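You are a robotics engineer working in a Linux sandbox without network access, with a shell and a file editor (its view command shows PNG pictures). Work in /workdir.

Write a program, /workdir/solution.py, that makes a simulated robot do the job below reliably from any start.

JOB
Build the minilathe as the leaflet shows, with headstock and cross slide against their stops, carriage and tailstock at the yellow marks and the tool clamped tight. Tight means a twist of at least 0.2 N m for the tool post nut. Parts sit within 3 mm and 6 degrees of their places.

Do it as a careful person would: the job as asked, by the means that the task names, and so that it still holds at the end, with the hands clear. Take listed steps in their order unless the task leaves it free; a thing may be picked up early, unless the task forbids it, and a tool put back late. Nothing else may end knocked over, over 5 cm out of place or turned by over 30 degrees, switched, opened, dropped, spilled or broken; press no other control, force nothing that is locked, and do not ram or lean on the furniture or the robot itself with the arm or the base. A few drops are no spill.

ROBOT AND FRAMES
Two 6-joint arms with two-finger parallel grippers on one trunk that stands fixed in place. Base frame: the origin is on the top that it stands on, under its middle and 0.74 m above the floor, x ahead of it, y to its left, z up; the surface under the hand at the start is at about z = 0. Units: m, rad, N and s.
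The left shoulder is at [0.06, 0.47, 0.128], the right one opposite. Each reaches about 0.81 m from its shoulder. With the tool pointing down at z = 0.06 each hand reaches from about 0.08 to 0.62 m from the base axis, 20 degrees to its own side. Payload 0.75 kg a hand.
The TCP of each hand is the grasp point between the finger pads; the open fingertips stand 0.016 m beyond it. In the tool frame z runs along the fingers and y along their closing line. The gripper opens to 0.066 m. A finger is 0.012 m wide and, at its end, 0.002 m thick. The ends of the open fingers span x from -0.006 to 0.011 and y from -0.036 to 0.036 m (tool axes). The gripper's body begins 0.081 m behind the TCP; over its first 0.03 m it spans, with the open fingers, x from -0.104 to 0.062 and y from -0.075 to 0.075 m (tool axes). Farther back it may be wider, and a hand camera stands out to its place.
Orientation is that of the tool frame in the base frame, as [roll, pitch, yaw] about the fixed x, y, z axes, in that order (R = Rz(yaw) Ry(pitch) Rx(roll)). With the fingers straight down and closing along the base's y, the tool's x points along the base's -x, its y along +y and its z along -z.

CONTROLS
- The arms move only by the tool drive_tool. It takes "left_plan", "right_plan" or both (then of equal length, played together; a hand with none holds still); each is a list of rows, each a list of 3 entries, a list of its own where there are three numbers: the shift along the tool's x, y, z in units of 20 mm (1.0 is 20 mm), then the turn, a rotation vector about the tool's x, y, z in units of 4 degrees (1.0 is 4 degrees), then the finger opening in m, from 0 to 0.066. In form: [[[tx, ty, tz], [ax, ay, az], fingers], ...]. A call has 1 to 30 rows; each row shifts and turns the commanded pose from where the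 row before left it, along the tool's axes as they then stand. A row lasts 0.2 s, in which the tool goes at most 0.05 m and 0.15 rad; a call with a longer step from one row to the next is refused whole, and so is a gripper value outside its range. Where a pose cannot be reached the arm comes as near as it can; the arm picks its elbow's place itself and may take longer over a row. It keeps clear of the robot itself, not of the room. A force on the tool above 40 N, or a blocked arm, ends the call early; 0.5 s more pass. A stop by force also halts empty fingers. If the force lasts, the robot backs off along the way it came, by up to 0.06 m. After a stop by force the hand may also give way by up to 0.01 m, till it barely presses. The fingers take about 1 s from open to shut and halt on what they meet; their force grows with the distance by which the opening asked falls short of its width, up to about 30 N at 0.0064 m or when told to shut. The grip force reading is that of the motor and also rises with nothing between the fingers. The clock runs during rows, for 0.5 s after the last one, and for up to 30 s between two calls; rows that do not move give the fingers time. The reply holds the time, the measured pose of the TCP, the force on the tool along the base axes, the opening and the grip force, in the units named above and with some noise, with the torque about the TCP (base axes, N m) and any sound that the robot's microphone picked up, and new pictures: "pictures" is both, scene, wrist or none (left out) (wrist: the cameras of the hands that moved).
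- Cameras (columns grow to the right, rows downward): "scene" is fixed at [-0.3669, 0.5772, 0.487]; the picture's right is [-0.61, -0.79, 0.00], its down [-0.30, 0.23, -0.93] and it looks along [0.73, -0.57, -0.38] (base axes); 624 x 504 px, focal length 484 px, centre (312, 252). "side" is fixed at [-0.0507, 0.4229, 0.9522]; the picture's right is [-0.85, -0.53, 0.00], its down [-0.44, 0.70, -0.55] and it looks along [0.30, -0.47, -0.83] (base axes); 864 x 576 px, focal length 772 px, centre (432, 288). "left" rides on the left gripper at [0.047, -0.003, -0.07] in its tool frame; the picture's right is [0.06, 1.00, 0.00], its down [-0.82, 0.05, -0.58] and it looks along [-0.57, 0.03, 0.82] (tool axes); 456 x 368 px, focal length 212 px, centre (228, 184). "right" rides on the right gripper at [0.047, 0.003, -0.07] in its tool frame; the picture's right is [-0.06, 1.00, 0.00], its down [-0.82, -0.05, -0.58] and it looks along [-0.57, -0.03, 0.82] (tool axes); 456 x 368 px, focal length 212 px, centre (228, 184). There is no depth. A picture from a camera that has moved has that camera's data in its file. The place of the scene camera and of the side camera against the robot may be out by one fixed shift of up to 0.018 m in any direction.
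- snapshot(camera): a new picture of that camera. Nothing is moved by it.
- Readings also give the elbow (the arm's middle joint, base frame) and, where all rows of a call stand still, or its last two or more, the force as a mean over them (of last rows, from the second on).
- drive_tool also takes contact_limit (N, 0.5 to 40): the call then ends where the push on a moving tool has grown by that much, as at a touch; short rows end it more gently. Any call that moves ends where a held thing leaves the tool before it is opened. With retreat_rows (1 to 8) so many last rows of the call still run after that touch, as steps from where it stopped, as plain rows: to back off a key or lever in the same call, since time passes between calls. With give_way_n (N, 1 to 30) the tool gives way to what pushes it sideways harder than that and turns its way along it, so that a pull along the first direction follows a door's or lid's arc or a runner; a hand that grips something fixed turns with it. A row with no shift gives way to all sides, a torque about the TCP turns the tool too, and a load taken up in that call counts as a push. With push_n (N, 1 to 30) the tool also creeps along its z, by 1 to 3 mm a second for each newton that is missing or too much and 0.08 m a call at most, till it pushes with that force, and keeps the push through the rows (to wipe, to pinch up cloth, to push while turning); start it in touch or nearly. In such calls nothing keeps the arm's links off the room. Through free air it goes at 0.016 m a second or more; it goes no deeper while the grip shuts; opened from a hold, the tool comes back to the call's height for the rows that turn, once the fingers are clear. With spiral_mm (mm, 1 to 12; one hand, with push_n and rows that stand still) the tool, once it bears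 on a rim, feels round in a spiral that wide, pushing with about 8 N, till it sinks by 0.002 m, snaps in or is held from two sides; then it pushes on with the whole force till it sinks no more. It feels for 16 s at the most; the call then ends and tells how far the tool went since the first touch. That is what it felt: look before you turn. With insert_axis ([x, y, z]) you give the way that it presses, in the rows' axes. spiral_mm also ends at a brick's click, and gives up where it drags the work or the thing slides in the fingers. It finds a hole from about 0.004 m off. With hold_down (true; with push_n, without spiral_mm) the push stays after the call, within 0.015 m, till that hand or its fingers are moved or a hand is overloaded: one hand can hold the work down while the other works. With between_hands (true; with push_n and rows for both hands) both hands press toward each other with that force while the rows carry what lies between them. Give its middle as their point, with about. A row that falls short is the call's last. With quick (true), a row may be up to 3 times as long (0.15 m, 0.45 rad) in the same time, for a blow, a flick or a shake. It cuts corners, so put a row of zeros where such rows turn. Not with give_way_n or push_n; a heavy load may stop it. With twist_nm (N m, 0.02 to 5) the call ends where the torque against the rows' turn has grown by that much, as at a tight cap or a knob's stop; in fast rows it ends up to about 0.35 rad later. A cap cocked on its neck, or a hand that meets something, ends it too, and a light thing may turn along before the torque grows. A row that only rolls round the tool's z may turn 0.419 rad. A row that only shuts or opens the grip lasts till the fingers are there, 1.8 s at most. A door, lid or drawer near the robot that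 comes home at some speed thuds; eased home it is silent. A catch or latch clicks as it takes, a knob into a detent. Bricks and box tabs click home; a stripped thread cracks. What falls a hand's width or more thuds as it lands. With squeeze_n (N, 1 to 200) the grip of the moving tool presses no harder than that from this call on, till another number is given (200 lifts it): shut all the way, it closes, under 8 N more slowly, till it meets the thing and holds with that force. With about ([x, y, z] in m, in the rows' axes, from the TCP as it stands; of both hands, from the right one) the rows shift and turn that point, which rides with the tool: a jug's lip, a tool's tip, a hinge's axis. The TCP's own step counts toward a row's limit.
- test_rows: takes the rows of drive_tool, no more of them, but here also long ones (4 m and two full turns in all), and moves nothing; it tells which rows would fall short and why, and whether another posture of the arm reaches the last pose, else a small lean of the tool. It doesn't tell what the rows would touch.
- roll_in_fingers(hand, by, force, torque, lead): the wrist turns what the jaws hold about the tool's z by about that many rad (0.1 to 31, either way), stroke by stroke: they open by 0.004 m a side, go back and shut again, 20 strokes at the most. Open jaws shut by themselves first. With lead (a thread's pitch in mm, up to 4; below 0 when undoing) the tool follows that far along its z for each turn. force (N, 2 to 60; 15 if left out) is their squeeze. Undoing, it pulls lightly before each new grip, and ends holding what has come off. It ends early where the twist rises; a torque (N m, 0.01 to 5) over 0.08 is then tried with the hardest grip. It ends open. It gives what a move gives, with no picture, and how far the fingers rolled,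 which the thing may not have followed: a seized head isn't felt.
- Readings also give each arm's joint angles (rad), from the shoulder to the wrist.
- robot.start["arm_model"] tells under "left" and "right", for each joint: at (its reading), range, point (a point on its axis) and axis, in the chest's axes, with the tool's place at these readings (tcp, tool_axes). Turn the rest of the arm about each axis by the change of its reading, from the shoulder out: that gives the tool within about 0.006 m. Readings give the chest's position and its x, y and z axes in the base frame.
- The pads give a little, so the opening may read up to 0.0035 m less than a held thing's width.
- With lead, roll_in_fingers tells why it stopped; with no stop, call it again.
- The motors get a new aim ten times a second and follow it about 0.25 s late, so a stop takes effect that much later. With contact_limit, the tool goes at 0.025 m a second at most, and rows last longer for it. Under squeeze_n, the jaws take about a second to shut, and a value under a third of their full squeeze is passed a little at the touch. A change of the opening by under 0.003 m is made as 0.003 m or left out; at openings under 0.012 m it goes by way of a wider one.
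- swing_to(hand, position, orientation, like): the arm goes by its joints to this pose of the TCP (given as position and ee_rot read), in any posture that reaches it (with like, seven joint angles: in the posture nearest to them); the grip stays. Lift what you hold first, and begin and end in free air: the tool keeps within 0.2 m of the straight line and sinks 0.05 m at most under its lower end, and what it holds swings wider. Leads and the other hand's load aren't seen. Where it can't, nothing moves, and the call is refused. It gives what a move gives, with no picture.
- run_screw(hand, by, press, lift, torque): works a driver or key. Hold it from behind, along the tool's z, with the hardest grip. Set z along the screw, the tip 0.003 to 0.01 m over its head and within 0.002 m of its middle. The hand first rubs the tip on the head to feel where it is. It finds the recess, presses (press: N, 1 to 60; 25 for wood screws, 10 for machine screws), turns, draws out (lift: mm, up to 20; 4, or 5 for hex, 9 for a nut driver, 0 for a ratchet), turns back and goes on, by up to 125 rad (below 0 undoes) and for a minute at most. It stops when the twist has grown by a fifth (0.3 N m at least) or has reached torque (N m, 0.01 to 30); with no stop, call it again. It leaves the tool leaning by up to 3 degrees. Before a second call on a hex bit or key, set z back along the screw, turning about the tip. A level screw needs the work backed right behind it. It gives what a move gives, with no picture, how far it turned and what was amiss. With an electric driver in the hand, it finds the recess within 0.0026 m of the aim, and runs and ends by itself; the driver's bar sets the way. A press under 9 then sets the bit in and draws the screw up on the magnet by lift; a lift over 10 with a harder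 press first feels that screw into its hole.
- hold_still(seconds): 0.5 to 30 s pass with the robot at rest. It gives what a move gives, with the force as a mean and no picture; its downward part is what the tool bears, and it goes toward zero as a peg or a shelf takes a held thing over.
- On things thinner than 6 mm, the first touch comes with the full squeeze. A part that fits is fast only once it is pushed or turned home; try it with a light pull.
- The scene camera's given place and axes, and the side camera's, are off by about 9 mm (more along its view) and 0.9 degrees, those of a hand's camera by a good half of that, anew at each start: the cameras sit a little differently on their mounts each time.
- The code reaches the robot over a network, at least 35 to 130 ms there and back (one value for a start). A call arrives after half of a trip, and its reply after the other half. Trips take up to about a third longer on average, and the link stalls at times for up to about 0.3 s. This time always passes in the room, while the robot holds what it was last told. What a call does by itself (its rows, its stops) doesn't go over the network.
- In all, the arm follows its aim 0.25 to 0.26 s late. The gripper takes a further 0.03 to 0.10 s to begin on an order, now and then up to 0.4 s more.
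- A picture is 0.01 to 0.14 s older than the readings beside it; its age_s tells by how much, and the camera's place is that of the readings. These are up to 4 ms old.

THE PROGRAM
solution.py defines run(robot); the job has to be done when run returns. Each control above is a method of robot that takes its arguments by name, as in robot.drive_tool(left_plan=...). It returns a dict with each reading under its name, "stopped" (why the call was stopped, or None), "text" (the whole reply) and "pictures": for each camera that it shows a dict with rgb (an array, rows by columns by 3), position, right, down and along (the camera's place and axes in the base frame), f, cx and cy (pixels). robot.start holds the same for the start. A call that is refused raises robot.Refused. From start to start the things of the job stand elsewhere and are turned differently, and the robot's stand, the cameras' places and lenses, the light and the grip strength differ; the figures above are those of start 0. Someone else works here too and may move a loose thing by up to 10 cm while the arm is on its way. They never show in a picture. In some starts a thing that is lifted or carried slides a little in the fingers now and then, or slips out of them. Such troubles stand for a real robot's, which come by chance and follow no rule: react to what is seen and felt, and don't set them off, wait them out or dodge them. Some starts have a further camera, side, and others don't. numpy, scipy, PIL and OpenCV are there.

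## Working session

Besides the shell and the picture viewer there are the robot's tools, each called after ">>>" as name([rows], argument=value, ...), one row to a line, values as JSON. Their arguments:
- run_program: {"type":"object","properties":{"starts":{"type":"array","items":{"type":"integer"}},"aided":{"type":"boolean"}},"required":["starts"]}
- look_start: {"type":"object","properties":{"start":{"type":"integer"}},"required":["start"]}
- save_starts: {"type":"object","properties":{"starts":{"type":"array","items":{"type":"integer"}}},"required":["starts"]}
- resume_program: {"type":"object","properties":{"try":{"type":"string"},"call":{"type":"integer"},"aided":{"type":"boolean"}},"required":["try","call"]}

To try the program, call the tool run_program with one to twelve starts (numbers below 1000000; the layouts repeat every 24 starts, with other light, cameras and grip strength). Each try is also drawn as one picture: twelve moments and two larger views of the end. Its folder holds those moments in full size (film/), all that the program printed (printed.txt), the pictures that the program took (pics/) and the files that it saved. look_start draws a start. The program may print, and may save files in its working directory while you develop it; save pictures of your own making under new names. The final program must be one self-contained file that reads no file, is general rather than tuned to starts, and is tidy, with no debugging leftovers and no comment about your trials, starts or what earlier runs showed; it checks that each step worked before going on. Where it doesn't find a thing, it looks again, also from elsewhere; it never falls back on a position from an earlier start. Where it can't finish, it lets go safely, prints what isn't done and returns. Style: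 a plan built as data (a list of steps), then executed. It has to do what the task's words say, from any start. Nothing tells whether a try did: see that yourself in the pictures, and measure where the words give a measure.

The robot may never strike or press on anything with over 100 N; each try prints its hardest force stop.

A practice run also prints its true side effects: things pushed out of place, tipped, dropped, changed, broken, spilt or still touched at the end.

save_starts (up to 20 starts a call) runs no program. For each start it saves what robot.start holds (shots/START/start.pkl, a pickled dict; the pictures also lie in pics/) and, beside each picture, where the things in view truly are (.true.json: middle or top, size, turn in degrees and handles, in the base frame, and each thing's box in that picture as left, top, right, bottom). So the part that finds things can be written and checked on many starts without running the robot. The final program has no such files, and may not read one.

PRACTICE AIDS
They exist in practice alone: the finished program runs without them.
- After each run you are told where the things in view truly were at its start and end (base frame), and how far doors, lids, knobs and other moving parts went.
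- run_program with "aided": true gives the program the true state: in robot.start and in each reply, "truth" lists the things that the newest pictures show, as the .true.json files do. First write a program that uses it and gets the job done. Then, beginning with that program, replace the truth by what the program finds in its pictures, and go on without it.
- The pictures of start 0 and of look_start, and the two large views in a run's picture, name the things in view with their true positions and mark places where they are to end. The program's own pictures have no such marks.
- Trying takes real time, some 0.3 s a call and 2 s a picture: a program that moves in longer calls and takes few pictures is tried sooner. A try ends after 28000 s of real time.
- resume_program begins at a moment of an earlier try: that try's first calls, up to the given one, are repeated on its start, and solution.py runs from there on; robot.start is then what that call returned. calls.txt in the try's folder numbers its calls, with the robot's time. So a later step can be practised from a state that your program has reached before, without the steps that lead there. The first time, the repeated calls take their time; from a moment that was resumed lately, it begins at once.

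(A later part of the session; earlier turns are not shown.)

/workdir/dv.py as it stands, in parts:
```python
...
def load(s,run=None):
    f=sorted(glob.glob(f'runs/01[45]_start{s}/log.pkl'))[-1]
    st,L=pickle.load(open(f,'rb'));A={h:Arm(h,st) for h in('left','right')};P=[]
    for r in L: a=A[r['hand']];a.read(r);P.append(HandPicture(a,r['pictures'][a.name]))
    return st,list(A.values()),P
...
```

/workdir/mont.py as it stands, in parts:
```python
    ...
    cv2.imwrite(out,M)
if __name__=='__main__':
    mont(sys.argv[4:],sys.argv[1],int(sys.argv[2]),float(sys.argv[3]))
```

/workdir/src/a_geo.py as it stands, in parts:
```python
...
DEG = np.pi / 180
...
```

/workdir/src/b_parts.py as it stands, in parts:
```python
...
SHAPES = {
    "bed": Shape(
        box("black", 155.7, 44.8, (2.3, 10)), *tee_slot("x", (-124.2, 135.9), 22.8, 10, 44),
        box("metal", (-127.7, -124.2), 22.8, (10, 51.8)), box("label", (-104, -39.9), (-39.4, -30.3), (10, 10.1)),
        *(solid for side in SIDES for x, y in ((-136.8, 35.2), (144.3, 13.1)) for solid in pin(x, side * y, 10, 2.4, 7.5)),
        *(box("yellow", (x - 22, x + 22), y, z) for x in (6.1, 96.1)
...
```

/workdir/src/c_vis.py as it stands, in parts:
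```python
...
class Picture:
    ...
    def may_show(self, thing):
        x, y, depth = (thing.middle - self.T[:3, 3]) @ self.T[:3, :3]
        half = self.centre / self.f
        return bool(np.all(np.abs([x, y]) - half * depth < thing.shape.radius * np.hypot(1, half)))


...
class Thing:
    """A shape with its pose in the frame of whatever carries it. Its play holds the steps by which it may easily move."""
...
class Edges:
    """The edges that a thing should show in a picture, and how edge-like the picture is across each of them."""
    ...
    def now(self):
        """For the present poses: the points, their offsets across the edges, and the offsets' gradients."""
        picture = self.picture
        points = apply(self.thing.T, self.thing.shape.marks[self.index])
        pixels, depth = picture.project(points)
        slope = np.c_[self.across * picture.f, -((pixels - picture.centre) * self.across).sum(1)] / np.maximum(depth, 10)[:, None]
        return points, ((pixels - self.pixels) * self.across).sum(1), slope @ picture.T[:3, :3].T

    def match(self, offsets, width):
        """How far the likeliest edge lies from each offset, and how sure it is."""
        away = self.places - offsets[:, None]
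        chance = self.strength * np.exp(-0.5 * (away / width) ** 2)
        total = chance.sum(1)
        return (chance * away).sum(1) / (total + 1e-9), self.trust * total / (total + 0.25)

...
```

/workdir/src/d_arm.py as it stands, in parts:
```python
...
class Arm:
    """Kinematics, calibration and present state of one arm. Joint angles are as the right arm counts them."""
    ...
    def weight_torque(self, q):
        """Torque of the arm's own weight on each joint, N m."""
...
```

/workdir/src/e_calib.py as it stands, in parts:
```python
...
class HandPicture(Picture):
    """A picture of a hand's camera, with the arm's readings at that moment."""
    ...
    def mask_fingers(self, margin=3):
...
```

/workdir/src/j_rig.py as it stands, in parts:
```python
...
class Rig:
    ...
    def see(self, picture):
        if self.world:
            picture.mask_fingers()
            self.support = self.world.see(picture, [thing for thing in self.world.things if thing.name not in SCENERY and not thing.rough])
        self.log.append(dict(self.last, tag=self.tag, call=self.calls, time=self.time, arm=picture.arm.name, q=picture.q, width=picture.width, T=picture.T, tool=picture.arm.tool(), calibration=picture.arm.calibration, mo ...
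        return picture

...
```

>>> run_program(starts=[0,2])

```text
start 0: the program ran to its end; ended at 467 s after 145 calls; force stops 0; side effects: kl head is still touched; picture: runs/016_start0/film.png
truly, at the start (base frame, m): lathe bed middle [0.332, -0.104, 0.026], turned -90.0 degrees; headstock middle [0.367, -0.346, 0.05], turned 64.0 degrees; spindle gear middle [0.271, 0.255, 0.033], turned -86.0 degrees; motor unit middle [0.431, 0.109, 0.032], turned -88.0 degrees; gear guard middle [0.384, 0.25, 0.078], turned -93.0 degrees; lathe chuck middle [0.31, 0.191, 0.035], turned -100.0 degrees; carriage middle [0.223, -0.362, 0.029], turned -155.0 degrees; cross slide middle [0.146, 0.173, 0.028], turned -95.0 degrees; tool post middle [0.162, -0.07, 0.006], turned 40.0 degrees; turning tool middle [0.473, -0.154, 0.023], turned -91.0 degrees; clamp ring middle [0.48, -0.065, 0.016], turned -146.0 degrees; tailstock middle [0.42, -0.492, 0.046], turned -89.0 degrees; tail centre middle [0.349, -0.477, 0.028], turned 91.0 degrees; end stop middle [0.321, -0.572, 0.021], turned -117.0 degrees; handwheel middle [0.233, 0.197, 0.029], turned -93.0 degrees; handwheel middle [0.259, -0.445, 0.029], turned -94.0 degrees
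truly, at the end (base frame, m): lathe bed middle [0.332, -0.104, 0.026], turned -90.0 degrees; headstock middle [0.332, -0.05, 0.071], turned 90.0 degrees; spindle gear middle [0.332, -0.002, 0.064], turned -180.0 degrees; motor unit middle [0.431, 0.109, 0.032], turned -88.0 degrees; gear guard middle [0.384, 0.25, 0.078], turned -93.0 degrees; lathe chuck middle [0.31, 0.191, 0.035], turned -100.0 degrees; carriage middle [0.223, -0.362, 0.029], turned -155.0 degrees; cross slide middle [0.146, 0.173, 0.028], turned -95.0 degrees; tool post middle [0.162, -0.07, 0.006], turned 40.0 degrees; turning tool middle [0.473, -0.154, 0.023], turned -91.0 degrees; clamp ring middle [0.48, -0.065, 0.016], turned -146.0 degrees; tailstock middle [0.42, -0.492, 0.046], turned -89.0 degrees; tail centre middle [0.349, -0.477, 0.028], turned 91.0 degrees; end stop middle [0.321, -0.572, 0.021], turned -117.0 degrees; handwheel middle [0.233, 0.197, 0.029], turned -93.0 degrees; handwheel middle [0.259, -0.445, 0.029], turned -92.0 degrees
0.91
   423 c123 p104     push 2.0 -> 15.3 [-0.18 -0.01  1.03] 0.4 2 onto [  0.08 -14.39   0.67] 0.73 0.9
   426 c124 p106   followed headstock 0.46 0.89 [ 0.09 -6.79 -0.22 -0.54 -0.15  0.49]
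   426 c124 p106     push 2.0 -> 17.2 [-1.47 -0.02  2.34] 0.4 3 onto [  0.04 -22.69   0.23] 0.69 0.89
   428 c125 p107     line 4.2 [-2.48 -0.3  -0.3 ] 0.1 0.72 0.89
   429 c126 p108     line 3.9 [-0.83 -0.3   0.33] 0.1 0.73 0.9
   430 c127 p109     line 2.2 [ 0.08 -0.29 -0.05] 0.1 0.72 0.91
   432 c128 p110     push 3.5 -> 16.7 [ 0.67  0.01 -0.61] 0.4 1 onto [ 0.12 -1.54  0.08] 0.7 0.91
   434 c129 p111     push 2.0 -> 16.0 [ 0.61 -0.02  1.4 ] 0.7 0 onto [ 0.26 -4.69  0.25] 0.72 0.88
   436 c130 p112     push 3.5 -> 16.2 [ 1.8  -0.01  0.4 ] 0.3 1 onto [ 0.34 -6.68  0.18] 0.7 0.89
   438 c131 p114   followed headstock 0.53 0.91 [-0.21 -5.1   0.01 -0.01  0.15  0.85]
   438 c131 p114     push 2.0 -> 16.8 [-0.12 -0.01  0.72] 1.0 2 onto [ -0.13 -12.29   0.07] 0.71 0.91
   442 c132 p115     push 2.0 -> 13.5 [-1.69  0.03  3.43] 0.6 0 onto [ -0.09 -14.52   0.12] 0.7 0.62
   443 c133 p116     push 5.1 -> 12.7 [-0.54  0.    0.18] 1.2 1 onto [  0.11 -17.6    0.28] 0.68 0.6
   449 c137 p119   followed gear 0.38 0.64 [-0.89  4.78 -2.94 -0.6  -4.41 -3.88]
   449 c137 p119   released 20.5 [-0.91 -0.12 -2.7 ] 3.8 0.64
   449 c137 p119 STEP headstock
   449 c137 p119  plan headstock right cost 3.9 stop 0 w 45 tilt 13 15
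   458 c139 p121   followed headstock 0.5 0.78 [ 1.14  0.06  0.49  2.43 -1.04 -0.99]
   458 c139 p121   standoff right [ 0.35  7.86  1.69 -2.16  0.57  0.7 ] 0.78
   467 c145 p126   gripped [-0.5   0.67  0.43 -0.03 -0.06  0.13] 0.71 width 45.7 45.4
headstock: the headstock can't be reached
   467 c145 p126 STEP headstock
headstock: the headstock can't be reached
   467 c145 p126 STEP headstock
headstock: the headstock can't be reached
   467 c145 p126 STEP headstock
headstock: the headstock can't be reached
   467 c145 p126 STEP headstock
headstock: the headstock can't be reached
   467 c145 p126 STEP headstock
headstock: the headstock can't be reached
   467 c145 p126 STEP headstock
headstock: the headstock can't be reached
   467 c145 p126 STEP headstock
headstock: the headstock can't be reached
   467 c145 p126 LEFT ['headstock', 'gear', 'chuck', 'motor', 'guard', 'carriage', 'slide', 'post', 'tool', 'ring', 'nut', 'tailstock', 'centre', 'stop', 'wheel', 'wheel']
headstock 45.7 [0.69 0.01 0.61] 1.3
gear 21.1 [-0.88  0.01 -2.07] 3.8
   467 c145 p126 cpu 77.410150975

start 2: the program ran to its end; ended at 743 s after 246 calls; force stops 0; side effects: kl guard is still touched; kl carriage is still touched; picture: runs/016_start2/film.png
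truly, at the start (base frame, m): lathe bed middle [0.332, -0.104, 0.026], turned -90.0 degrees; headstock middle [0.423, -0.477, 0.05], turned -50.0 degrees; spindle gear middle [0.291, 0.244, 0.033], turned -89.0 degrees; motor unit middle [0.414, 0.165, 0.032], turned 37.0 degrees; gear guard middle [0.404, 0.239, 0.078], turned -93.0 degrees; lathe chuck middle [0.329, 0.18, 0.035], turned -98.0 degrees; carriage middle [0.233, -0.345, 0.022], turned 88.0 degrees; cross slide middle [0.274, 0.123, 0.038], turned -93.0 degrees; tool post middle [0.166, -0.204, 0.006], turned 161.0 degrees; turning tool middle [0.463, -0.177, 0.023], turned -87.0 degrees; clamp ring middle [0.243, -0.139, 0.004], turned 149.0 degrees; tailstock middle [0.332, -0.599, 0.034], turned 141.0 degrees; tail centre middle [0.352, -0.51, 0.028], turned 89.0 degrees; end stop middle [0.193, -0.546, 0.021], turned 12.0 degrees; handwheel middle [0.253, 0.186, 0.029], turned -93.0 degrees; handwheel middle [0.262, -0.476, 0.029], turned -98.0 degrees
truly, at the end (base frame, m): lathe bed middle [0.332, -0.104, 0.026], turned -90.0 degrees; headstock middle [0.332, -0.015, 0.071], turned -88.0 degrees; spindle gear middle [0.331, 0.018, 0.082], turned 172.0 degrees; motor unit middle [0.332, -0.007, 0.12], turned -88.0 degrees; gear guard middle [0.308, 0.053, 0.12], turned -92.0 degrees; lathe chuck middle [0.333, -0.055, 0.081], turned 65.0 degrees; carriage middle [0.355, -0.471, 0.264], turned 88.0 degrees; cross slide middle [0.274, 0.124, 0.038], turned -93.0 degrees; tool post middle [0.166, -0.204, 0.006], turned 161.0 degrees; turning tool middle [0.463, -0.177, 0.023], turned -87.0 degrees; clamp ring middle [0.243, -0.139, 0.004], turned 149.0 degrees; tailstock middle [0.332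, -0.599, 0.034], turned 141.0 degrees; tail centre middle [0.352, -0.51, 0.028], turned 90.0 degrees; end stop middle [0.193, -0.546, 0.021], turned 12.0 degrees; handwheel middle [0.253, 0.186, 0.029], turned -93.0 degrees; handwheel middle [0.262, -0.476, 0.029], turned -89.0 degrees
02  0.57 -0.54] 0.94 slip [-0.04  0.05  0.19 -0.35 -0.15  0.04]
carriage: the bed isn't where it was
   683 c228 p198 STEP guard
   683 c228 p198  plan guard left cost 4.1 drop 0 w 54 tilt 59 0
   700 c231 p199   standoff left [ 0.49 -1.26  0.86 -0.26  0.51 -0.02] 0.86
   708 c236 p203   gripped [-0.52  0.45  0.02 -0.1   0.12  0.05] 0.85 width 53.9 54.4
   711 c238 p205   lifted [-0.63 -0.32 -0.54  0.12 -0.09 -0.21] 0.8 trim [-0.1   0.02 -0.02  0.21 -0.17  0.05]
   711 c238 p205  plan guard left cost 1.8 drop 0 w 54 tilt 59 1
   724 c240 p206   brought [ 0.5   6.7   1.56  2.42 -0.51 -0.24] 0.73 slip [ 1.   -4.95 -2.04  2.38  0.27  0.52]
guard: the bed isn't where it was
   724 c240 p206 STEP guard
   724 c240 p206  plan guard left cost 1.7 drop 0 w 54 tilt 1 2
   728 c241 p207   brought [ 0.06  0.49 -3.06  0.76  0.15  0.38] 0.88 slip [ 0.09 -1.24 -0.23  0.64  0.19 -0.13]
guard: the bed isn't where it was
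   728 c241 p207 STEP guard
   728 c241 p207  plan guard left cost 1.7 drop 0 w 54 tilt 2 3
   731 c242 p208   brought [ 0.3  -0.64 -1.7   0.12 -0.05  0.41] 0.85 slip [ 0.   -0.14  0.02  0.12  0.1  -0.08]
guard: the bed isn't where it was
   731 c242 p208 STEP guard
   731 c242 p208  plan guard left cost 1.7 drop 0 w 54 tilt 3 3
   734 c243 p209   brought [-0.29 -0.02 -1.17 -0.08  0.11 -0.06] 0.84 slip [ 0.03 -0.    0.02  0.01  0.06 -0.02]
guard: the bed isn't where it was
   734 c243 p209 STEP guard
   734 c243 p209  plan guard left cost 1.7 drop 0 w 54 tilt 3 3
   738 c244 p210   brought [-0.04 -0.53  0.67 -0.22  0.06  0.02] 0.85 slip [-0.02  0.02  0.05 -0.01  0.05 -0.06]
guard: the bed isn't where it was
   738 c244 p210 STEP guard
   738 c244 p210  plan guard left cost 1.7 drop 0 w 54 tilt 3 3
   740 c245 p211   brought [ 0.47 -1.21  1.58 -0.28 -0.12 -0.01] 0.85 slip [-0.01 -0.05 -0.04  0.03  0.   -0.  ]
guard: the bed isn't where it was
   740 c245 p211 STEP guard
   740 c245 p211  plan guard left cost 1.7 drop 0 w 54 tilt 4 3
   743 c246 p212   brought [-0.66  0.78 -0.38  0.13  0.1   0.04] 0.86 slip [ 0.02 -0.11 -0.05  0.08  0.04 -0.02]
guard: the bed isn't where it was
   743 c246 p212 LEFT ['guard', 'carriage', 'slide', 'post', 'tool', 'ring', 'nut', 'tailstock', 'centre', 'stop', 'wheel', 'wheel']
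headstock 0.8 [ 0.48 -0.01  0.2 ] 0.4
gear 0.1 [-0.04  0.    1.12] 0.7
chuck 0.7 [-0.27  0.01 -0.13] 0.4
motor -0.8 [-0.13 -0.39  0.  ] 0.7
guard 44.6 [-0.66  0.78  0.  ] 0.2
carriage 424.2 [ 63.2   -1.84 214.7 ] 179.5
   743 c246 p212 cpu 142.747253435
```

```bash
cd /workdir && grep -v "close\|rough" runs/016_start0/printed.txt | head -62 | cut -c1-170
```

```text
   129 c34 p28 missing ['headstock', 'motor', 'carriage', 'slide', 'post', 'ring', 'nut', 'tailstock', 'stop']
   326 c68 p54 STEP headstock
   326 c68 p54  plan headstock right cost 1.6 stop 0 w 45 tilt 15 15
   332 c69 p55   standoff right [ 0.92  0.18 -0.82 -0.12 -0.04  0.42] 0.83
   339 c74 p59   gripped [-0.24  0.14  0.35 -0.19  0.02  0.08] 0.74 width 45.7 45.4
   341 c76 p61   lifted [-0.17  0.11 -0.72  0.03 -0.25  0.18] 0.75 trim [ 0.03  0.14  0.33  0.08 -0.18 -0.18]
   341 c76 p61  plan headstock right cost 1.3 stop 0 w 46 tilt 15 15
   347 c79 p64     line 4.9 [-0.03 -0.   -0.16] 0.1 0.74 0.7
   348 c80 p65     line 3.8 [-0.37 -0.   -0.86] 0.4 0.73 0.73
   349 c81 p66     line 1.7 [ 1.57  0.01 -0.1 ] 0.3 0.73 0.7
   350 c82 p67     line 1.8 [-0.15 -0.    0.16] 0.1 0.74 0.73
   351 c83 p68     push 3.5 -> 258.9 [-0.07 -0.    0.29] 0.1 0 onto [-0.01  0.03  0.  ] 0.73 0.72
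   353 c84 p69     push 4.6 -> 254.0 [-0.52 -0.    1.17] 0.1 0 onto [ 0.04 -0.07 -0.  ] 0.74 0.72
   354 c85 p70     push 9.5 -> 246.7 [-0.35 -0.    1.12] 0.2 0 onto [-0.01 -0.32 -0.  ] 0.77 0.71
   355 c86 p71     push 16.8 -> 233.2 [-0.25 -0.    1.13] 0.4 0 onto [ 0.01 -0.52 -0.  ] 0.77 0.71
   357 c87 p72     push 30.3 -> 206.0 [-0.12 -0.    0.85] 0.4 0 onto [ 0.03 -0.31 -0.  ] 0.75 0.75
   359 c88 p73     push 40.0 -> 168.4 [-0.23 -0.    0.92] 0.3 0 onto [ 0.03 -0.26 -0.  ] 0.72 0.82
   361 c89 p74     push 40.0 -> 131.2 [-0.18 -0.    0.97] 0.4 0 onto [ 0.02 -0.25 -0.  ] 0.7 0.86
   363 c90 p75     push 40.0 -> 93.7 [-0.17 -0.    0.91] 0.3 0 onto [-0.09 -0.13  0.  ] 0.7 0.97
   365 c91 p76     push 40.0 -> 57.7 [-0.17 -0.    0.88] 0.4 0 onto [-0.2  -0.03  0.  ] 0.72 0.97
   367 c92 p77     push 40.0 -> 20.9 [-0.03 -0.    0.76] 0.4 0 onto [-0.22  0.11  0.  ] 0.73 0.95
   369 c93 p78     push 21.7 -> 2.6 [-0.04 -0.    0.77] 0.4 0 onto [-0.17  0.09  0.  ] 0.73 0.96
   370 c94 p79     push 3.4 -> 1.3 [-0.08 -0.    0.71] 0.4 0 onto [-0.23  0.08  0.  ] 0.73 0.96
   371 c95 p80     push 2.1 -> 1.2 [-0.11 -0.    0.72] 0.3 1 onto [-0.24  0.06  0.  ] 0.74 0.96
   374 c96 p81     push 2.0 -> 0.5 [0.41 0.   0.75] 0.1 0 onto [-0.15  0.05  0.  ] 0.72 0.97
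   375 c97 p82     push 1.3 -> 0.4 [0.33 0.   0.68] 0.3 1 onto [-0.18  0.01  0.  ] 0.73 0.96
   380 c101 p84   released 0.7 [-0.12 -0.    0.27] 0.2 0.75
   380 c101 p84 STEP gear
   380 c101 p84  plan gear left cost 3.1 shaft 0 w 42 tilt 16 21
   390 c103 p85   standoff left [-0.44 -0.95 -1.12 -0.04  0.01  0.21] 0.75
   397 c108 p89   gripped [ 0.29 -0.13  0.62  0.13 -0.05  0.16] 0.69 width 41.0 42
   399 c110 p91   lifted [-0.41 -0.35  0.52 -1.14 -0.28 -0.  ] 0.69 trim [-0.12 -0.24  0.23  0.13 -0.28 -0.21]
   399 c110 p91  plan gear left cost 3.0 shaft 0 w 41 tilt 17 20
   407 c113 p94     line 5.0 [-0.07 -0.    0.78] 0.2 0.68 0.9
   408 c114 p95     line 2.7 [ 0.6   0.01 -1.25] 0.2 0.73 0.92
   409 c115 p96     line 1.5 [1.19 0.01 1.27] 0.2 0.73 0.86
   410 c116 p97     line 1.7 [ 0.33  0.01 -1.93] 0.1 0.71 0.85
   412 c117 p98     line 1.0 [-0.51 -0.   -0.08] 0.2 0.72 0.8
   413 c118 p99     push 3.5 -> 16.2 [ 0.72 -0.    0.89] 1.0 1 onto [ 0.22 -2.06  0.16] 0.74 0.88
   415 c119 p100     push 2.0 -> 15.3 [-0.25 -0.01  1.1 ] 0.5 0 onto [ 0.03 -4.93  0.39] 0.74 0.88
   417 c120 p101     push 3.5 -> 15.7 [ 0.39 -0.01  1.01] 0.7 1 onto [ 0.07 -7.18  0.45] 0.71 0.89
   419 c121 p102     push 2.0 -> 14.9 [-0.35 -0.01  0.84] 0.4 0 onto [-0.02 -9.97  0.63] 0.72 0.87
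   421 c122 p103     push 3.7 -> 15.3 [ 0.15 -0.01  0.78] 0.5 1 onto [  0.1  -11.55   0.59] 0.72 0.91
   423 c123 p104     push 2.0 -> 15.3 [-0.18 -0.01  1.03] 0.4 2 onto [  0.08 -14.39   0.67] 0.73 0.9
   426 c124 p106   followed headstock 0.46 0.89 [ 0.09 -6.79 -0.22 -0.54 -0.15  0.49]
   426 c124 p106     push 2.0 -> 17.2 [-1.47 -0.02  2.34] 0.4 3 onto [  0.04 -22.69   0.23] 0.69 0.89
   428 c125 p107     line 4.2 [-2.48 -0.3  -0.3 ] 0.1 0.72 0.89
   429 c126 p108     line 3.9 [-0.83 -0.3   0.33] 0.1 0.73 0.9
   430 c127 p109     line 2.2 [ 0.08 -0.29 -0.05] 0.1 0.72 0.91
   432 c128 p110     push 3.5 -> 16.7 [ 0.67  0.01 -0.61] 0.4 1 onto [ 0.12 -1.54  0.08] 0.7 0.91
   434 c129 p111     push 2.0 -> 16.0 [ 0.61 -0.02  1.4 ] 0.7 0 onto [ 0.26 -4.69  0.25] 0.72 0.88
   436 c130 p112     push 3.5 -> 16.2 [ 1.8  -0.01  0.4 ] 0.3 1 onto [ 0.34 -6.68  0.18] 0.7 0.89
   438 c131 p114   followed headstock 0.53 0.91 [-0.21 -5.1   0.01 -0.01  0.15  0.85]
   438 c131 p114     push 2.0 -> 16.8 [-0.12 -0.01  0.72] 1.0 2 onto [ -0.13 -12.29   0.07] 0.71 0.91
   442 c132 p115     push 2.0 -> 13.5 [-1.69  0.03  3.43] 0.6 0 onto [ -0.09 -14.52   0.12] 0.7 0.62
   443 c133 p116     push 5.1 -> 12.7 [-0.54  0.    0.18] 1.2 1 onto [  0.11 -17.6    0.28] 0.68 0.6
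   449 c137 p119   followed gear 0.38 0.64 [-0.89  4.78 -2.94 -0.6  -4.41 -3.88]
   449 c137 p119   released 20.5 [-0.91 -0.12 -2.7 ] 3.8 0.64
   449 c137 p119 STEP headstock
   449 c137 p119  plan headstock right cost 3.9 stop 0 w 45 tilt 13 15
   458 c139 p121   followed headstock 0.5 0.78 [ 1.14  0.06  0.49  2.43 -1.04 -0.99]
   458 c139 p121   standoff right [ 0.35  7.86  1.69 -2.16  0.57  0.7 ] 0.78
```

```bash
cd /workdir && grep -v "close\|rough" runs/016_start2/printed.txt | head -135 | cut -c1-150
```

```text
   129 c34 p28 missing ['headstock', 'motor', 'carriage', 'slide', 'post', 'ring', 'nut', 'tailstock', 'stop']
   332 c66 p54 STEP headstock
   332 c66 p54  plan headstock right cost 1.8 stop 0 w 45 tilt 15 15
   345 c68 p55   standoff right [0.09 0.58 0.9  0.68 0.36 0.22] 0.91
   352 c73 p59   gripped [-0.18  0.13 -0.01 -0.03 -0.26  0.13] 0.88 width 45.6 45.4
   354 c75 p61   lifted [-1.92 -0.46 -1.15  0.15  0.8  -0.12] 0.89 trim [-0.05  0.47  0.13  0.    0.22 -0.1 ]
   354 c75 p61  plan headstock right cost 1.3 stop 0 w 46 tilt 15 15
   361 c78 p64     line 5.3 [-0.52 -0.   -0.92] 0.1 0.89 0.92
   362 c79 p65     line 3.4 [-0.07 -0.   -0.09] 0.1 0.89 0.93
   363 c80 p66     line 1.6 [-0.16 -0.   -0.2 ] 0.1 0.89 0.95
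   364 c81 p67     push 3.5 -> 258.1 [0.06 0.   0.56] 0.1 0 onto [0.02 0.08 0.  ] 0.89 0.95
   366 c82 p68     push 5.4 -> 252.9 [-0.18 -0.    0.65] 0.2 0 onto [-0.01  0.1   0.  ] 0.88 0.95
   367 c83 p69     push 10.6 -> 242.4 [ 0.46 -0.    0.78] 0.2 0 onto [0.03 0.06 0.  ] 0.88 0.94
   368 c84 p70     push 21.1 -> 221.0 [ 0.54 -0.    0.75] 0.2 0 onto [ 0.16 -0.02 -0.  ] 0.89 0.92
   370 c85 p71     push 40.0 -> 181.9 [0.29 0.   0.43] 0.4 0 onto [ 0.05 -0.02 -0.  ] 0.89 0.93
   372 c86 p72     push 40.0 -> 142.2 [0.49 0.   0.51] 0.3 0 onto [ 0.07 -0.09 -0.  ] 0.89 0.95
   374 c87 p73     push 40.0 -> 102.3 [0.49 0.   0.35] 0.5 0 onto [ 0.04 -0.09 -0.  ] 0.89 0.95
   376 c88 p74     push 40.0 -> 63.5 [0.5  0.   0.66] 0.3 0 onto [-0.01  0.01  0.  ] 0.89 0.94
   378 c89 p75     push 40.0 -> 25.2 [0.53 0.   0.54] 0.5 0 onto [-0.01  0.23  0.  ] 0.88 0.89
   380 c90 p76     push 26.0 -> 1.1 [0.49 0.   0.54] 0.6 0 onto [0.01 0.13 0.  ] 0.89 0.94
   381 c91 p77     push 1.9 -> 0.7 [0.52 0.   0.49] 0.5 1 onto [-0.05  0.08  0.  ] 0.89 0.92
   386 c95 p79   released 1.1 [ 0.16  0.   -0.32] 0.8 0.92
   386 c95 p79 STEP gear
   386 c95 p79  plan gear left cost 3.5 shaft 0 w 42 tilt 20 21
   396 c97 p80   standoff left [-0.   -1.92 -2.29  1.46  0.65 -0.58] 0.79
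   403 c102 p84   gripped [-0.12 -0.11 -0.36 -0.13 -0.03 -0.04] 0.68 width 42.0 42
   406 c104 p86   lifted [-0.22 -0.46  0.87 -0.71 -0.05 -0.69] 0.71 trim [ 0.   -0.26  0.14 -0.18 -0.21  0.37]
   406 c104 p86  plan gear left cost 2.7 shaft 0 w 42 tilt 22 21
   413 c107 p89     line 4.8 [0.67 0.   1.15] 0.1 0.7 0.9
   415 c108 p90     line 3.1 [ 0.06  0.   -0.46] 0.1 0.7 0.89
   416 c109 p91     line 2.3 [ 0.49  0.01 -0.42] 0.1 0.7 0.89
   417 c110 p92     line 1.9 [ 0.13  0.   -0.11] 0.1 0.71 0.91
   418 c111 p93     push 3.5 -> 15.6 [0.65 0.   0.33] 0.3 0 onto [ 0.14 -1.52  0.17] 0.72 0.88
   420 c112 p94     push 3.5 -> 14.9 [ 0.38 -0.    0.56] 0.5 1 onto [-0.01 -3.63  0.33] 0.71 0.88
   422 c113 p95     push 2.0 -> 10.9 [-0.52 -0.03  1.82] 1.0 0 onto [-0.41 -4.37  0.32] 0.71 0.85
   423 c114 p96     push 7.7 -> 2.5 [-0.41 -0.01  0.86] 0.3 0 onto [-0.27 -4.1   0.28] 0.67 0.91
   425 c115 p97     push 3.3 -> -0.6 [-0.37 -0.    1.26] 0.3 0 onto [-0.29 -5.59  0.4 ] 0.66 0.72
   426 c116 p98     push 0.2 -> -0.6 [-0.31  0.    1.13] 0.4 1 onto [-0.29 -5.98  0.49] 0.72 0.74
   431 c120 p100   released -0.5 [0.02 0.   0.51] 0.2 0.79
   431 c120 p100 STEP headstock
   431 c120 p100  plan headstock right cost 2.5 stop 0 w 45 tilt 30 30
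   441 c122 p101   standoff right [-1.15  1.99 -0.04 -0.44 -0.53  0.18] 0.92
   449 c128 p106   gripped [-0.43  0.28  0.66 -0.24 -0.2   0.03] 0.86 width 45.6 45.4
   449 c128 p106  plan headstock right cost 1.4 stop 0 w 46 tilt 30 30
   450 c129 p107     push 9.5 -> 1.6 [ 0.65  0.   -0.02] 1.3 0 onto [ 0.07 -0.08 -0.  ] 0.91 0.93
   451 c130 p108     push 2.4 -> 0.8 [0.68 0.   0.31] 0.6 0 onto [ 0.04 -0.21 -0.  ] 0.89 0.93
   453 c131 p109     push 1.6 -> 0.6 [0.74 0.   0.4 ] 0.5 1 onto [-0.08 -0.3  -0.  ] 0.89 0.93
   458 c135 p111   released 0.4 [ 0.28 -0.    0.35] 0.4 0.92
   458 c135 p111 STEP chuck
   458 c135 p111  plan chuck left cost 5.9 shaft 0 w 47 tilt 16 30
   469 c137 p112   standoff left [ 0.82  0.26  1.36 -0.42 -0.1  -0.03] 0.83
   476 c142 p116   gripped [-0.08  0.4  -0.04 -0.02 -0.02  0.15] 0.84 width 47.7 47
   479 c144 p118   lifted [-0.31  0.55 -2.27 -0.13  0.38  0.57] 0.81 trim [ 0.    0.31  0.08 -0.11  0.11 -0.26]
   479 c144 p118  plan chuck left cost 4.4 shaft 0 w 48 tilt 16 30
   488 c147 p121     line 4.8 [0.36 0.   2.08] 0.2 0.88 0.92
   489 c148 p122     line 4.2 [0.64 0.   1.5 ] 0.4 0.87 0.92
   490 c149 p123     line 1.6 [-1.09 -0.   -8.06] 0.5 0.88 0.89
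   491 c150 p124     line 2.1 [ 0.21  0.   -0.9 ] 0.2 0.91 0.92
   493 c151 p125     line 0.1 [-0.36 -0.   -0.46] 0.4 0.92 0.91
   494 c152 p126     push 3.5 -> 14.3 [-0.52 -0.   -0.21] 0.5 1 onto [-0.1   0.04 -0.03] 0.89 0.93
   496 c153 p127     push 2.0 -> 10.2 [0.14 0.   0.03] 0.2 0 onto [ 0.04 -0.12 -0.07] 0.56 0.94
   498 c154 p128     push 8.1 -> 3.0 [-0.02 -0.   -0.1 ] 0.7 0 onto [ 0.05 -0.15 -0.06] 0.8 0.83
   499 c155 p129     push 3.8 -> 0.7 [-0.08 -0.   -0.14] 0.3 0 onto [0.2  0.03 0.02] 0.93 0.79
   500 c156 p130     push 1.5 -> 0.6 [-0.16 -0.   -0.1 ] 0.2 1 onto [ 0.22 -0.06  0.16] 0.93 0.81
   506 c160 p132   released 0.4 [-0.34  0.   -0.1 ] 0.5 0.98
   506 c160 p132 STEP motor
   506 c160 p132  plan motor left cost 2.9 drop 0 w 44 tilt 30 31
   511 c161 p133   standoff left [-0.56  0.29  3.32 -0.44  0.27 -0.25] 0.95
   520 c168 p139   gripped [-0.34 -0.46  1.95  0.16  0.07  0.24] 0.93 width 43.8 43.6
   523 c170 p141   lifted [-1.35 -0.34 -2.16 -0.07  0.47  0.06] 0.92 trim [-0.03  0.41  0.21 -0.2  -0.04 -0.13]
   523 c170 p141  plan motor left cost 1.7 drop 0 w 44 tilt 30 31
   539 c174 p144     line 7.0 [ 0.68  0.11 -0.  ] 0.1 0.93 -1
   540 c175 p145     line 3.6 [ 0.2   0.69 -0.01] 0.1 0.93 -1
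   541 c176 p146     line 1.8 [ 0.11  0.12 -0.  ] 0.2 0.94 -1
   542 c177 p147     push 3.5 -> 7.7 [ 0.72  0.08 -0.  ] 0.3 0 onto [ 0.12  0.02 -0.01] 0.93 -1
   544 c178 p148     push 5.3 -> 2.2 [-0.12  0.02  0.  ] 0.5 0 onto [ 0.23  0.03 -0.02] 0.93 -1
   545 c179 p149     push 3.0 -> 0.6 [-0.27 -0.21  0.  ] 0.4 0 onto [ 0.41 -0.62 -0.01] 0.92 -1
   546 c180 p150     push 1.4 -> 0.7 [-0.36 -0.2   0.  ] 0.3 1 onto [ 0.4 -0.6 -0. ] 0.92 -1
   551 c184 p152   released -0.5 [-0.03 -0.5   0.  ] 0.5 0.95
   551 c184 p152 STEP guard
   551 c184 p152  plan guard left cost 2.1 drop 0 w 54 tilt 15 15
   555 c185 p153   standoff left [-0.48  0.64  2.43 -0.36  0.01 -0.05] 0.98
   561 c190 p157   gripped [-0.34 -0.09 -0.47  0.1  -0.23 -0.06] 0.86 width 53.9 54.4
   564 c192 p159   lifted [-0.94 -1.11 -1.65 -0.13  0.32 -0.24] 0.91 trim [-0.02  0.27  0.15 -0.12 -0.2   0.13]
   564 c192 p159  plan guard left cost 1.5 drop 0 w 54 tilt 15 15
   571 c195 p162     line 7.0 [4.22 2.26 0.  ] 0.5 0.85 0.63
   572 c196 p164   followed bed 0.42 0.54 [-15.72   6.72   0.     0.    -0.     2.45]
   572 c196 p164     line 4.4 [ 20.58 -10.1   -0.  ] 2.3 0.75 0.54
   575 c197 p165     line -1.0 [-5.69 -3.43 -0.  ] 0.5 0.88 -1
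   576 c198 p166     line 1.1 [-5.7  -3.54 -0.  ] 0.4 0.9 -1
   578 c199 p168   followed bed 0.43 0.59 [-8.61 -0.95  0.   -0.    0.   -3.85]
   578 c199 p168     line 1.5 [-2.58 -0.71 -0.  ] 3.8 0.84 0.59
   580 c200 p170   followed bed 0.36 0 [-1.89  3.89  0.    0.   -0.    0.35]
   580 c200 p170     push 3.5 -> 11.3 [ 3.21 -3.92 -0.  ] 0.1 1 onto [-1.88  4.23  0.  ] 0.89 -1
guard: the bed isn't where it was
   585 c201 p171 STEP guard
   585 c201 p171  plan guard left cost 1.4 drop 0 w 54 tilt 17 17
   587 c202 p173   followed bed 0.22 0 [ 2.76  1.09  0.   -0.    0.   -0.27]
   587 c202 p173     push 6.9 -> 3.4 [-2.16 -2.01 -0.  ] 0.3 0 onto [2.81 1.44 0.  ] 0.89 -1
   590 c203 p175   followed bed 0.25 0 [-2.55  1.3   0.    0.   -0.    0.2 ]
   590 c203 p175     push 4.2 -> 1.2 [ 4.53 -2.45 -0.  ] 0.4 0 onto [-0.15  3.25  0.  ] 0.89 -1
   592 c204 p177   followed bed 0.33 0.69 [-0.88  2.31  0.    0.   -0.    0.22]
   592 c204 p177     push 2.0 -> 1.2 [ 3.67 -3.33 -0.  ] 0.3 1 onto [-1.59  5.84  0.  ] 0.94 0.69
   596 c205 p179   followed bed 0.37 0 [-1.36  2.5   0.   -0.    0.   -0.26]
   596 c205 p179     push 2.0 -> 0.7 [ 2.27 -2.86 -0.  ] 0.2 0 onto [-2.99  8.83  0.  ] 0.95 -1
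   599 c206 p181   followed bed 0.27 0.32 [ 0.79  2.03  0.    0.   -0.    0.  ]
   599 c206 p181     push 1.5 -> 0.6 [-0.01 -3.57 -0.  ] 0.4 1 onto [-2.04 11.43  0.  ] 0.96 0.32
guard: the guard isn't where it was
   606 c210 p183 STEP carriage
   622 c213 p186   again guard -406 0.23 [ -8.65  88.95  63.65 104.25  26.06 -15.16]
   649 c217 p190  plan carriage right cost 4.5 mark 0 w 44 tilt 28 15
   664 c219 p191   standoff right [ 0.88 -0.86 -1.97 -0.36 -0.04 -0.36] 0.8
   670 c224 p195   gripped [ 0.41 -0.12 -0.14  0.    0.03 -0.13] 0.82 width 43.6 43.7
   673 c226 p197   lifted [-0.64 -0.18 -0.38 -0.06 -0.34 -0.14] 0.84 trim [ 0.    0.01  0.09  0.   -0.11  0.25]
   673 c226 p197  plan carriage right cost 2.2 mark 0 w 44 tilt 28 15
carriage: the bed isn't where it was
   683 c228 p198 STEP guard
   683 c228 p198  plan guard left cost 4.1 drop 0 w 54 tilt 59 0
   700 c231 p199   standoff left [ 0.49 -1.26  0.86 -0.26  0.51 -0.02] 0.86
   708 c236 p203   gripped [-0.52  0.45  0.02 -0.1   0.12  0.05] 0.85 width 53.9 54.4
   711 c238 p205   lifted [-0.63 -0.32 -0.54  0.12 -0.09 -0.21] 0.8 trim [-0.1   0.02 -0.02  0.21 -0.17  0.05]
   711 c238 p205  plan guard left cost 1.8 drop 0 w 54 tilt 59 1
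guard: the bed isn't where it was
   724 c240 p206 STEP guard
   724 c240 p206  plan guard left cost 1.7 drop 0 w 54 tilt 1 2
guard: the bed isn't where it was
   728 c241 p207 STEP guard
   728 c241 p207  plan guard left cost 1.7 drop 0 w 54 tilt 2 3
guard: the bed isn't where it was
   731 c242 p208 STEP guard
   731 c242 p208  plan guard left cost 1.7 drop 0 w 54 tilt 3 3
guard: the bed isn't where it was
   734 c243 p209 STEP guard
   734 c243 p209  plan guard left cost 1.7 drop 0 w 54 tilt 3 3
guard: the bed isn't where it was
```

```bash
cd /workdir && cat > lv.py <<'EOF'
# log viewer: lv.py RUN n n n ... [-S scale] [-c cols] [-z zoom] [-raw]
import sys,pickle
from src.i_steps import *
from mont import mont
np.set_printoptions(precision=2,suppress=True,linewidth=170)
def entries(run):
    L={}
    with open(f'runs/{run}/log.pkl','rb') as f:
        while True:
            try: e=pickle.load(f)
            except EOFError: return L
            L[e['n']]=e
def arm_of(run,e):
    a=Arm(e['arm'],pickle.load(open(f'runs/{run}/start.pkl','rb')));a.calibration,a.mount,a.q,a.width=e['calibration'],e['mount'],e['q'],e['width'];a.white=e['white'][e['arm']];return a
def picture(run,e):
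    a=arm_of(run,e)
    p=HandPicture(a,dict(rgb=cv2.imdecode(e['jpg'],1),f=e['f'],cx=228,cy=184,right=X,down=Y,along=Z,position=X));p.T=e['T'];p.mask_fingers();return p
def things(e):
    return [Thing(n,SHAPES[n],T) for n,T,c,s in e['things'] if n in SHAPES]
def draw(p,things,S=2,zoom=1,raw=False,centre=(228,184)):
    im=cv2.resize((255*(p.rgb[...,::-1]/255)**0.65).astype(np.uint8),None,fx=S,fy=S,interpolation=cv2.INTER_CUBIC)
    vis=[t for t in things if p.may_show(t)]
    for t in ([] if raw else vis):
        if t.name=='leaflet': continue
        e=Edges(p,t,vis,3,spacing=2)
        if not len(e): continue
        d,w=e.match(e.now()[1],0.7)
        for u,ww in zip(e.pixels,w/e.trust): cv2.circle(im,tuple(np.rint((u+0.5)*S-0.5).astype(int).tolist()),int(S>2.5),(0,255,0) if ww>0.35 else (255,0,255),-1)
    h,w=(np.array(im.shape[:2])/zoom/2).astype(int);cx,cy=(np.array(centre)*S).astype(int);cx=int(np.clip(cx,w,im.shape[1]-w));cy=int(np.clip(cy,h,im.shape[0]-h))
    return im[cy-h:cy+h,cx-w:cx+w][::-1,::-1].copy()
def sheet(ims,cols,out='v/a.png'):
    ims=ims+[0*ims[0]]*(-len(ims)%cols)
    cv2.imwrite(out,np.vstack([np.hstack(ims[i:i+cols]) for i in range(0,len(ims),cols)]))
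if __name__=='__main__':
    a=sys.argv[2:];opt=lambda k,d:(float(a.pop(a.index(k)+1)),a.remove(k))[0] if k in a else d
    S,cols,zoom=opt('-S',1.5),int(opt('-c',2)),opt('-z',1);cy=opt('-y',184)
    run=sys.argv[1];L=entries(run);ims=[]
    for n in a:
        e=L[int(n.rstrip('r'))-1];im=draw(picture(run,e),things(e),S,zoom,n.endswith('r'),(228,cy));cv2.putText(im,f"{n} {e['tag']}",(4,14),0,.45,(0,255,255));ims.append(im)
    sheet(ims,cols)
EOF
cat mont.py | head -20; python3 lv.py 016_start2 162 166 145 152
```

```text
import sys,cv2,numpy as np
def mont(files,out,cols=2,scale=1.0,labels=None):
    ims=[]
    for i,f in enumerate(files):
        im=cv2.imread(f) if isinstance(f,str) else f
        if im is None: continue
        if scale!=1: im=cv2.resize(im,None,fx=scale,fy=scale,interpolation=cv2.INTER_CUBIC if scale>1 else cv2.INTER_AREA)
        im=im.copy()
        lab=labels[i] if labels else (f[-28:] if isinstance(f,str) else str(i))
        cv2.putText(im,lab,(3,14),cv2.FONT_HERSHEY_SIMPLEX,0.45,(0,255,255),1)
        ims.append(im)
    h=max(i.shape[0] for i in ims); w=max(i.shape[1] for i in ims)
    rows=(len(ims)+cols-1)//cols
    M=np.zeros((rows*h,cols*w,3),np.uint8)
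    for k,im in enumerate(ims):
        M[k//cols*h:k//cols*h+im.shape[0],k%cols*w:k%cols*w+im.shape[1]]=im
    cv2.imwrite(out,M)
if __name__=='__main__':
    mont(sys.argv[4:],sys.argv[1],int(sys.argv[2]),float(sys.argv[3]))
```

View /workdir/v/a.png

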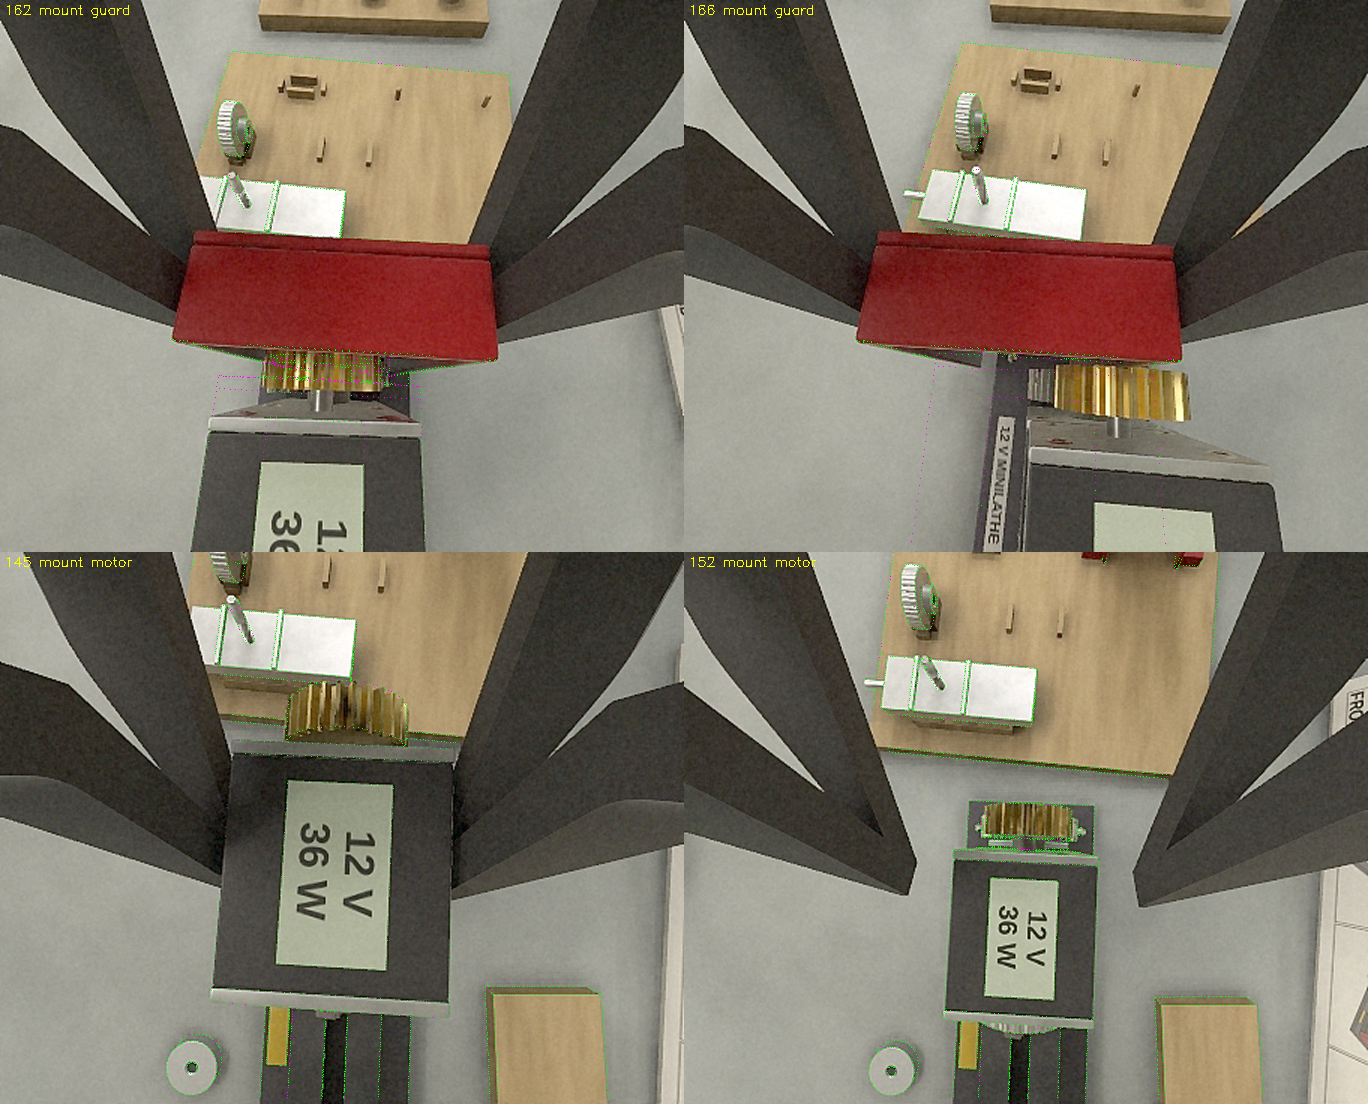

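```bash
cd /workdir && cat > t32.py <<'EOF'
from lv import *
for run,rng in (('016_start0',range(91,99)),('016_start2',range(118,126)),('016_start0',range(62,68)),('016_start2',range(133,139))):
    L=entries(run)
    for n in rng:
        e=L[n];p=L[n-1];a=arm_of(run,e)
        print(n+1,e['arm'][0],'want',(e['goal']-p['q'])[[0,1,2,4]]/DEG,'err',(e['q']-e['goal'])[[0,1,2,4]]/DEG,'lead',e['lead'][[0,1,2,4]].astype(int),'trim',e['trim'][[0,1,2,4]]/DEG,'aim-q',(e['aim']-e['q'])[[0,1,2,4]]/DEG)
    print('q',e['q']/DEG,'tau',a.weight_torque(e['q']))
EOF
python3 t32.py
```

```text
92 l want [-22.57  26.71 -43.92   7.55] err [-0.09 -0.24  0.19 -0.07] lead [-1  1 -1 -1] trim [ 0.27 -0.1   0.02 -0.  ] aim-q [-0.29  0.03 -1.22 -0.2 ]
93 l want [ 0.1   1.4   2.21 -3.59] err [-0.11 -0.14  0.08 -0.1 ] lead [ 1  1  1 -1] trim [ 0.24 -0.18  0.08 -0.03] aim-q [-0.03 -0.   -0.44 -0.15]
94 l want [ 0.13  0.75  0.99 -1.7 ] err [-0.02 -0.11  0.03 -0.  ] lead [ 1  1  1 -1] trim [ 0.18 -0.26  0.13 -0.08] aim-q [-0.05  0.05 -0.43 -0.19]
95 l want [-0.08  0.34 -0.37 -0.01] err [ 0.1   0.26 -0.18  0.09] lead [-1  1 -1  0] trim [ 0.17 -0.33  0.15 -0.09] aim-q [-0.37 -0.26 -0.96 -0.16]
96 l want [-0.11 -0.04 -0.16  0.05] err [ 0.12  0.04 -0.36  0.35] lead [-1 -1 -1  1] trim [ 0.22 -0.17  0.04 -0.09] aim-q [-0.45 -1.35 -0.67 -0.29]
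97 l want [-0.08 -0.08  0.42 -0.47] err [ 0.04  0.07  0.31 -0.52] lead [-1 -1  1 -1] trim [ 0.29 -0.15 -0.18  0.13] aim-q [-0.45 -1.41 -0.41  0.11]
98 l want [-0.05 -0.11 -0.24  0.4 ] err [ 0.05  0.05 -0.14  0.1 ] lead [-1 -1 -1  1] trim [ 0.32 -0.11  0.01 -0.18] aim-q [-0.48 -1.44 -0.86  0.06]
99 l want [-0.19  0.56 -0.88  0.31] err [ 0.13 -0.2   0.08  0.1 ] lead [-1  1 -1  1] trim [ 0.35 -0.07 -0.07 -0.12] aim-q [-0.58 -0.06 -1.    0.  ]
q [-58.08  19.54  92.1    2.09  48.32  32.35] tau [0.   6.77 3.52 0.02 0.3  0.02]
119 l want [-18.87  38.38 -68.96  30.62] err [ 0.06 -0.24 -0.14  0.12] lead [0 1 0 0] trim [-0.01  0.34  0.04 -0.05] aim-q [-0.05 -0.73 -0.56 -0.15]
120 l want [-0.01  0.67  3.1  -3.01] err [ 0.02 -0.53  0.42 -0.31] lead [ 0  1  1 -1] trim [-0.01  0.27  0.04 -0.05] aim-q [-0.01 -0.37 -0.76  0.14]
121 l want [ 0.01  0.94  0.75 -0.87] err [-0.   -0.28  0.18 -0.06] lead [ 0  1  1 -1] trim [-0.01 -0.05  0.29 -0.23] aim-q [ 0.02 -0.3  -0.77  0.09]
122 l want [ 0.   -0.29  0.95 -0.4 ] err [-0.02  0.33 -0.76  0.39] lead [ 0 -1  1 -1] trim [-0.01 -0.22  0.4  -0.27] aim-q [ 0.03 -1.9   0.07 -0.32]
123 l want [ 0.01 -0.74  1.67 -0.77] err [-0.05  0.69  0.03 -0.19] lead [ 0 -1  1 -1] trim [-0.01 -0.02 -0.06 -0.04] aim-q [ 0.07 -2.45 -0.27  0.03]
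124 l want [ 0.16 -0.65 -0.36  0.39] err [ 0.01  0.09  0.03 -0.23] lead [ 1 -1 -1  1] trim [-0.01  0.39 -0.04 -0.16] aim-q [ 0.12 -2.26 -1.01  0.44]
125 l want [-0.01 -0.09 -0.    0.19] err [0.01 0.04 0.   0.42] lead [ 0 -1  0  1] trim [-0.01  0.44 -0.02 -0.29] aim-q [ 0.   -2.27 -0.64 -0.07]
126 l want [ 0.19 -1.33  2.36 -1.37] err [-0.17  0.42 -0.66 -0.02] lead [ 1 -1  1 -1] trim [-0.01  0.47 -0.02 -0.04] aim-q [ 0.29 -2.66  0.39 -0.14]
q [-71.32  44.38  52.48  25.78  74.48  11.4 ] tau [ 0.    8.87  3.63 -0.27  0.15  0.03]
63 r want [-0.19  1.91  1.89 -3.62] err [ 0.17  0.16 -0.3   0.04] lead [-1  1  1 -1] trim [-0.04  0.38  0.52 -0.47] aim-q [-0.25 -0.52 -0.43  0.26]
64 r want [-0.18  0.77  1.27 -1.91] err [ 0.07 -0.05  0.11 -0.16] lead [-1  1  1 -1] trim [ 0.07  0.47  0.34 -0.44] aim-q [-0.25 -0.41 -0.64  0.44]
65 r want [ 0.26  0.2  -0.29  0.11] err [-0.12  0.15 -0.02  0.18] lead [ 1  1 -1  1] trim [ 0.11  0.44  0.4  -0.54] aim-q [ 0.12 -0.59 -1.3   0.46]
66 r want [ 0.35 -0.02 -0.13 -0.22] err [-0.17  0.07 -0.01 -0.27] lead [ 1 -1 -1 -1] trim [ 0.04  0.53  0.39 -0.43] aim-q [ 0.24 -1.76 -1.3   0.54]
67 r want [ 0.17 -0.06  0.02  0.25] err [-0.07  0.   -0.02  0.12] lead [ 1 -1  0  1] trim [-0.07  0.57  0.39 -0.6 ] aim-q [ 0.24 -1.73 -0.93  0.58]
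68 r want [ 0.59  0.27 -0.31 -0.19] err [-0.13 -0.06  0.08 -0.02] lead [ 1  1 -1 -1] trim [-0.11  0.57  0.39 -0.53] aim-q [ 0.35 -0.51 -1.38  0.38]
q [ 28.44  -0.2  120.55  18.52  54.91 -68.81] tau [ 0.    4.32  3.1  -0.21  0.07  0.  ]
134 l want [ 1.01  1.88  1.04 -2.54] err [-0.01 -0.4  -0.07  0.18] lead [ 1  1  1 -1] trim [-0.04  0.15  0.15 -0.25] aim-q [ 0.15 -0.11 -0.27 -0.02]
135 l want [ 0.79  1.42  0.73 -1.94] err [-0.14 -0.04 -0.16  0.24] lead [ 1  1  1 -1] trim [-0.04 -0.09  0.11 -0.15] aim-q [ 0.29 -0.23 -0.13 -0.19]
136 l want [ 0.48  0.54  0.46 -1.  ] err [-0.02 -0.22  0.4  -0.43] lead [ 1  1  1 -1] trim [-0.12 -0.11  0.01 -0.  ] aim-q [ 0.25 -0.03 -0.59  0.33]
137 l want [ 0.23  0.48 -0.29  0.  ] err [ 0.08  0.25 -0.27  0.14] lead [ 1  1 -1  0] trim [-0.14 -0.25  0.25 -0.26] aim-q [ 0.16 -0.37 -0.88  0.15]
138 l want [-0.08 -0.29  0.29 -0.16] err [0.07 0.3  0.09 0.14] lead [-1 -1  1 -1] trim [-0.08 -0.1   0.09 -0.26] aim-q [-0.1  -1.73 -0.36  0.02]
139 l want [-0.07 -0.3  -0.1  -0.13] err [ 0.08  0.21  0.06 -0.09] lead [-1 -1 -1 -1] trim [-0.04  0.08  0.14 -0.17] aim-q [-0.15 -1.82 -1.1   0.17]
q [-52.04  28.21  92.43  30.87  63.39  73.09] tau [ 0.    7.02  2.98 -0.21 -0.07  0.  ]
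```

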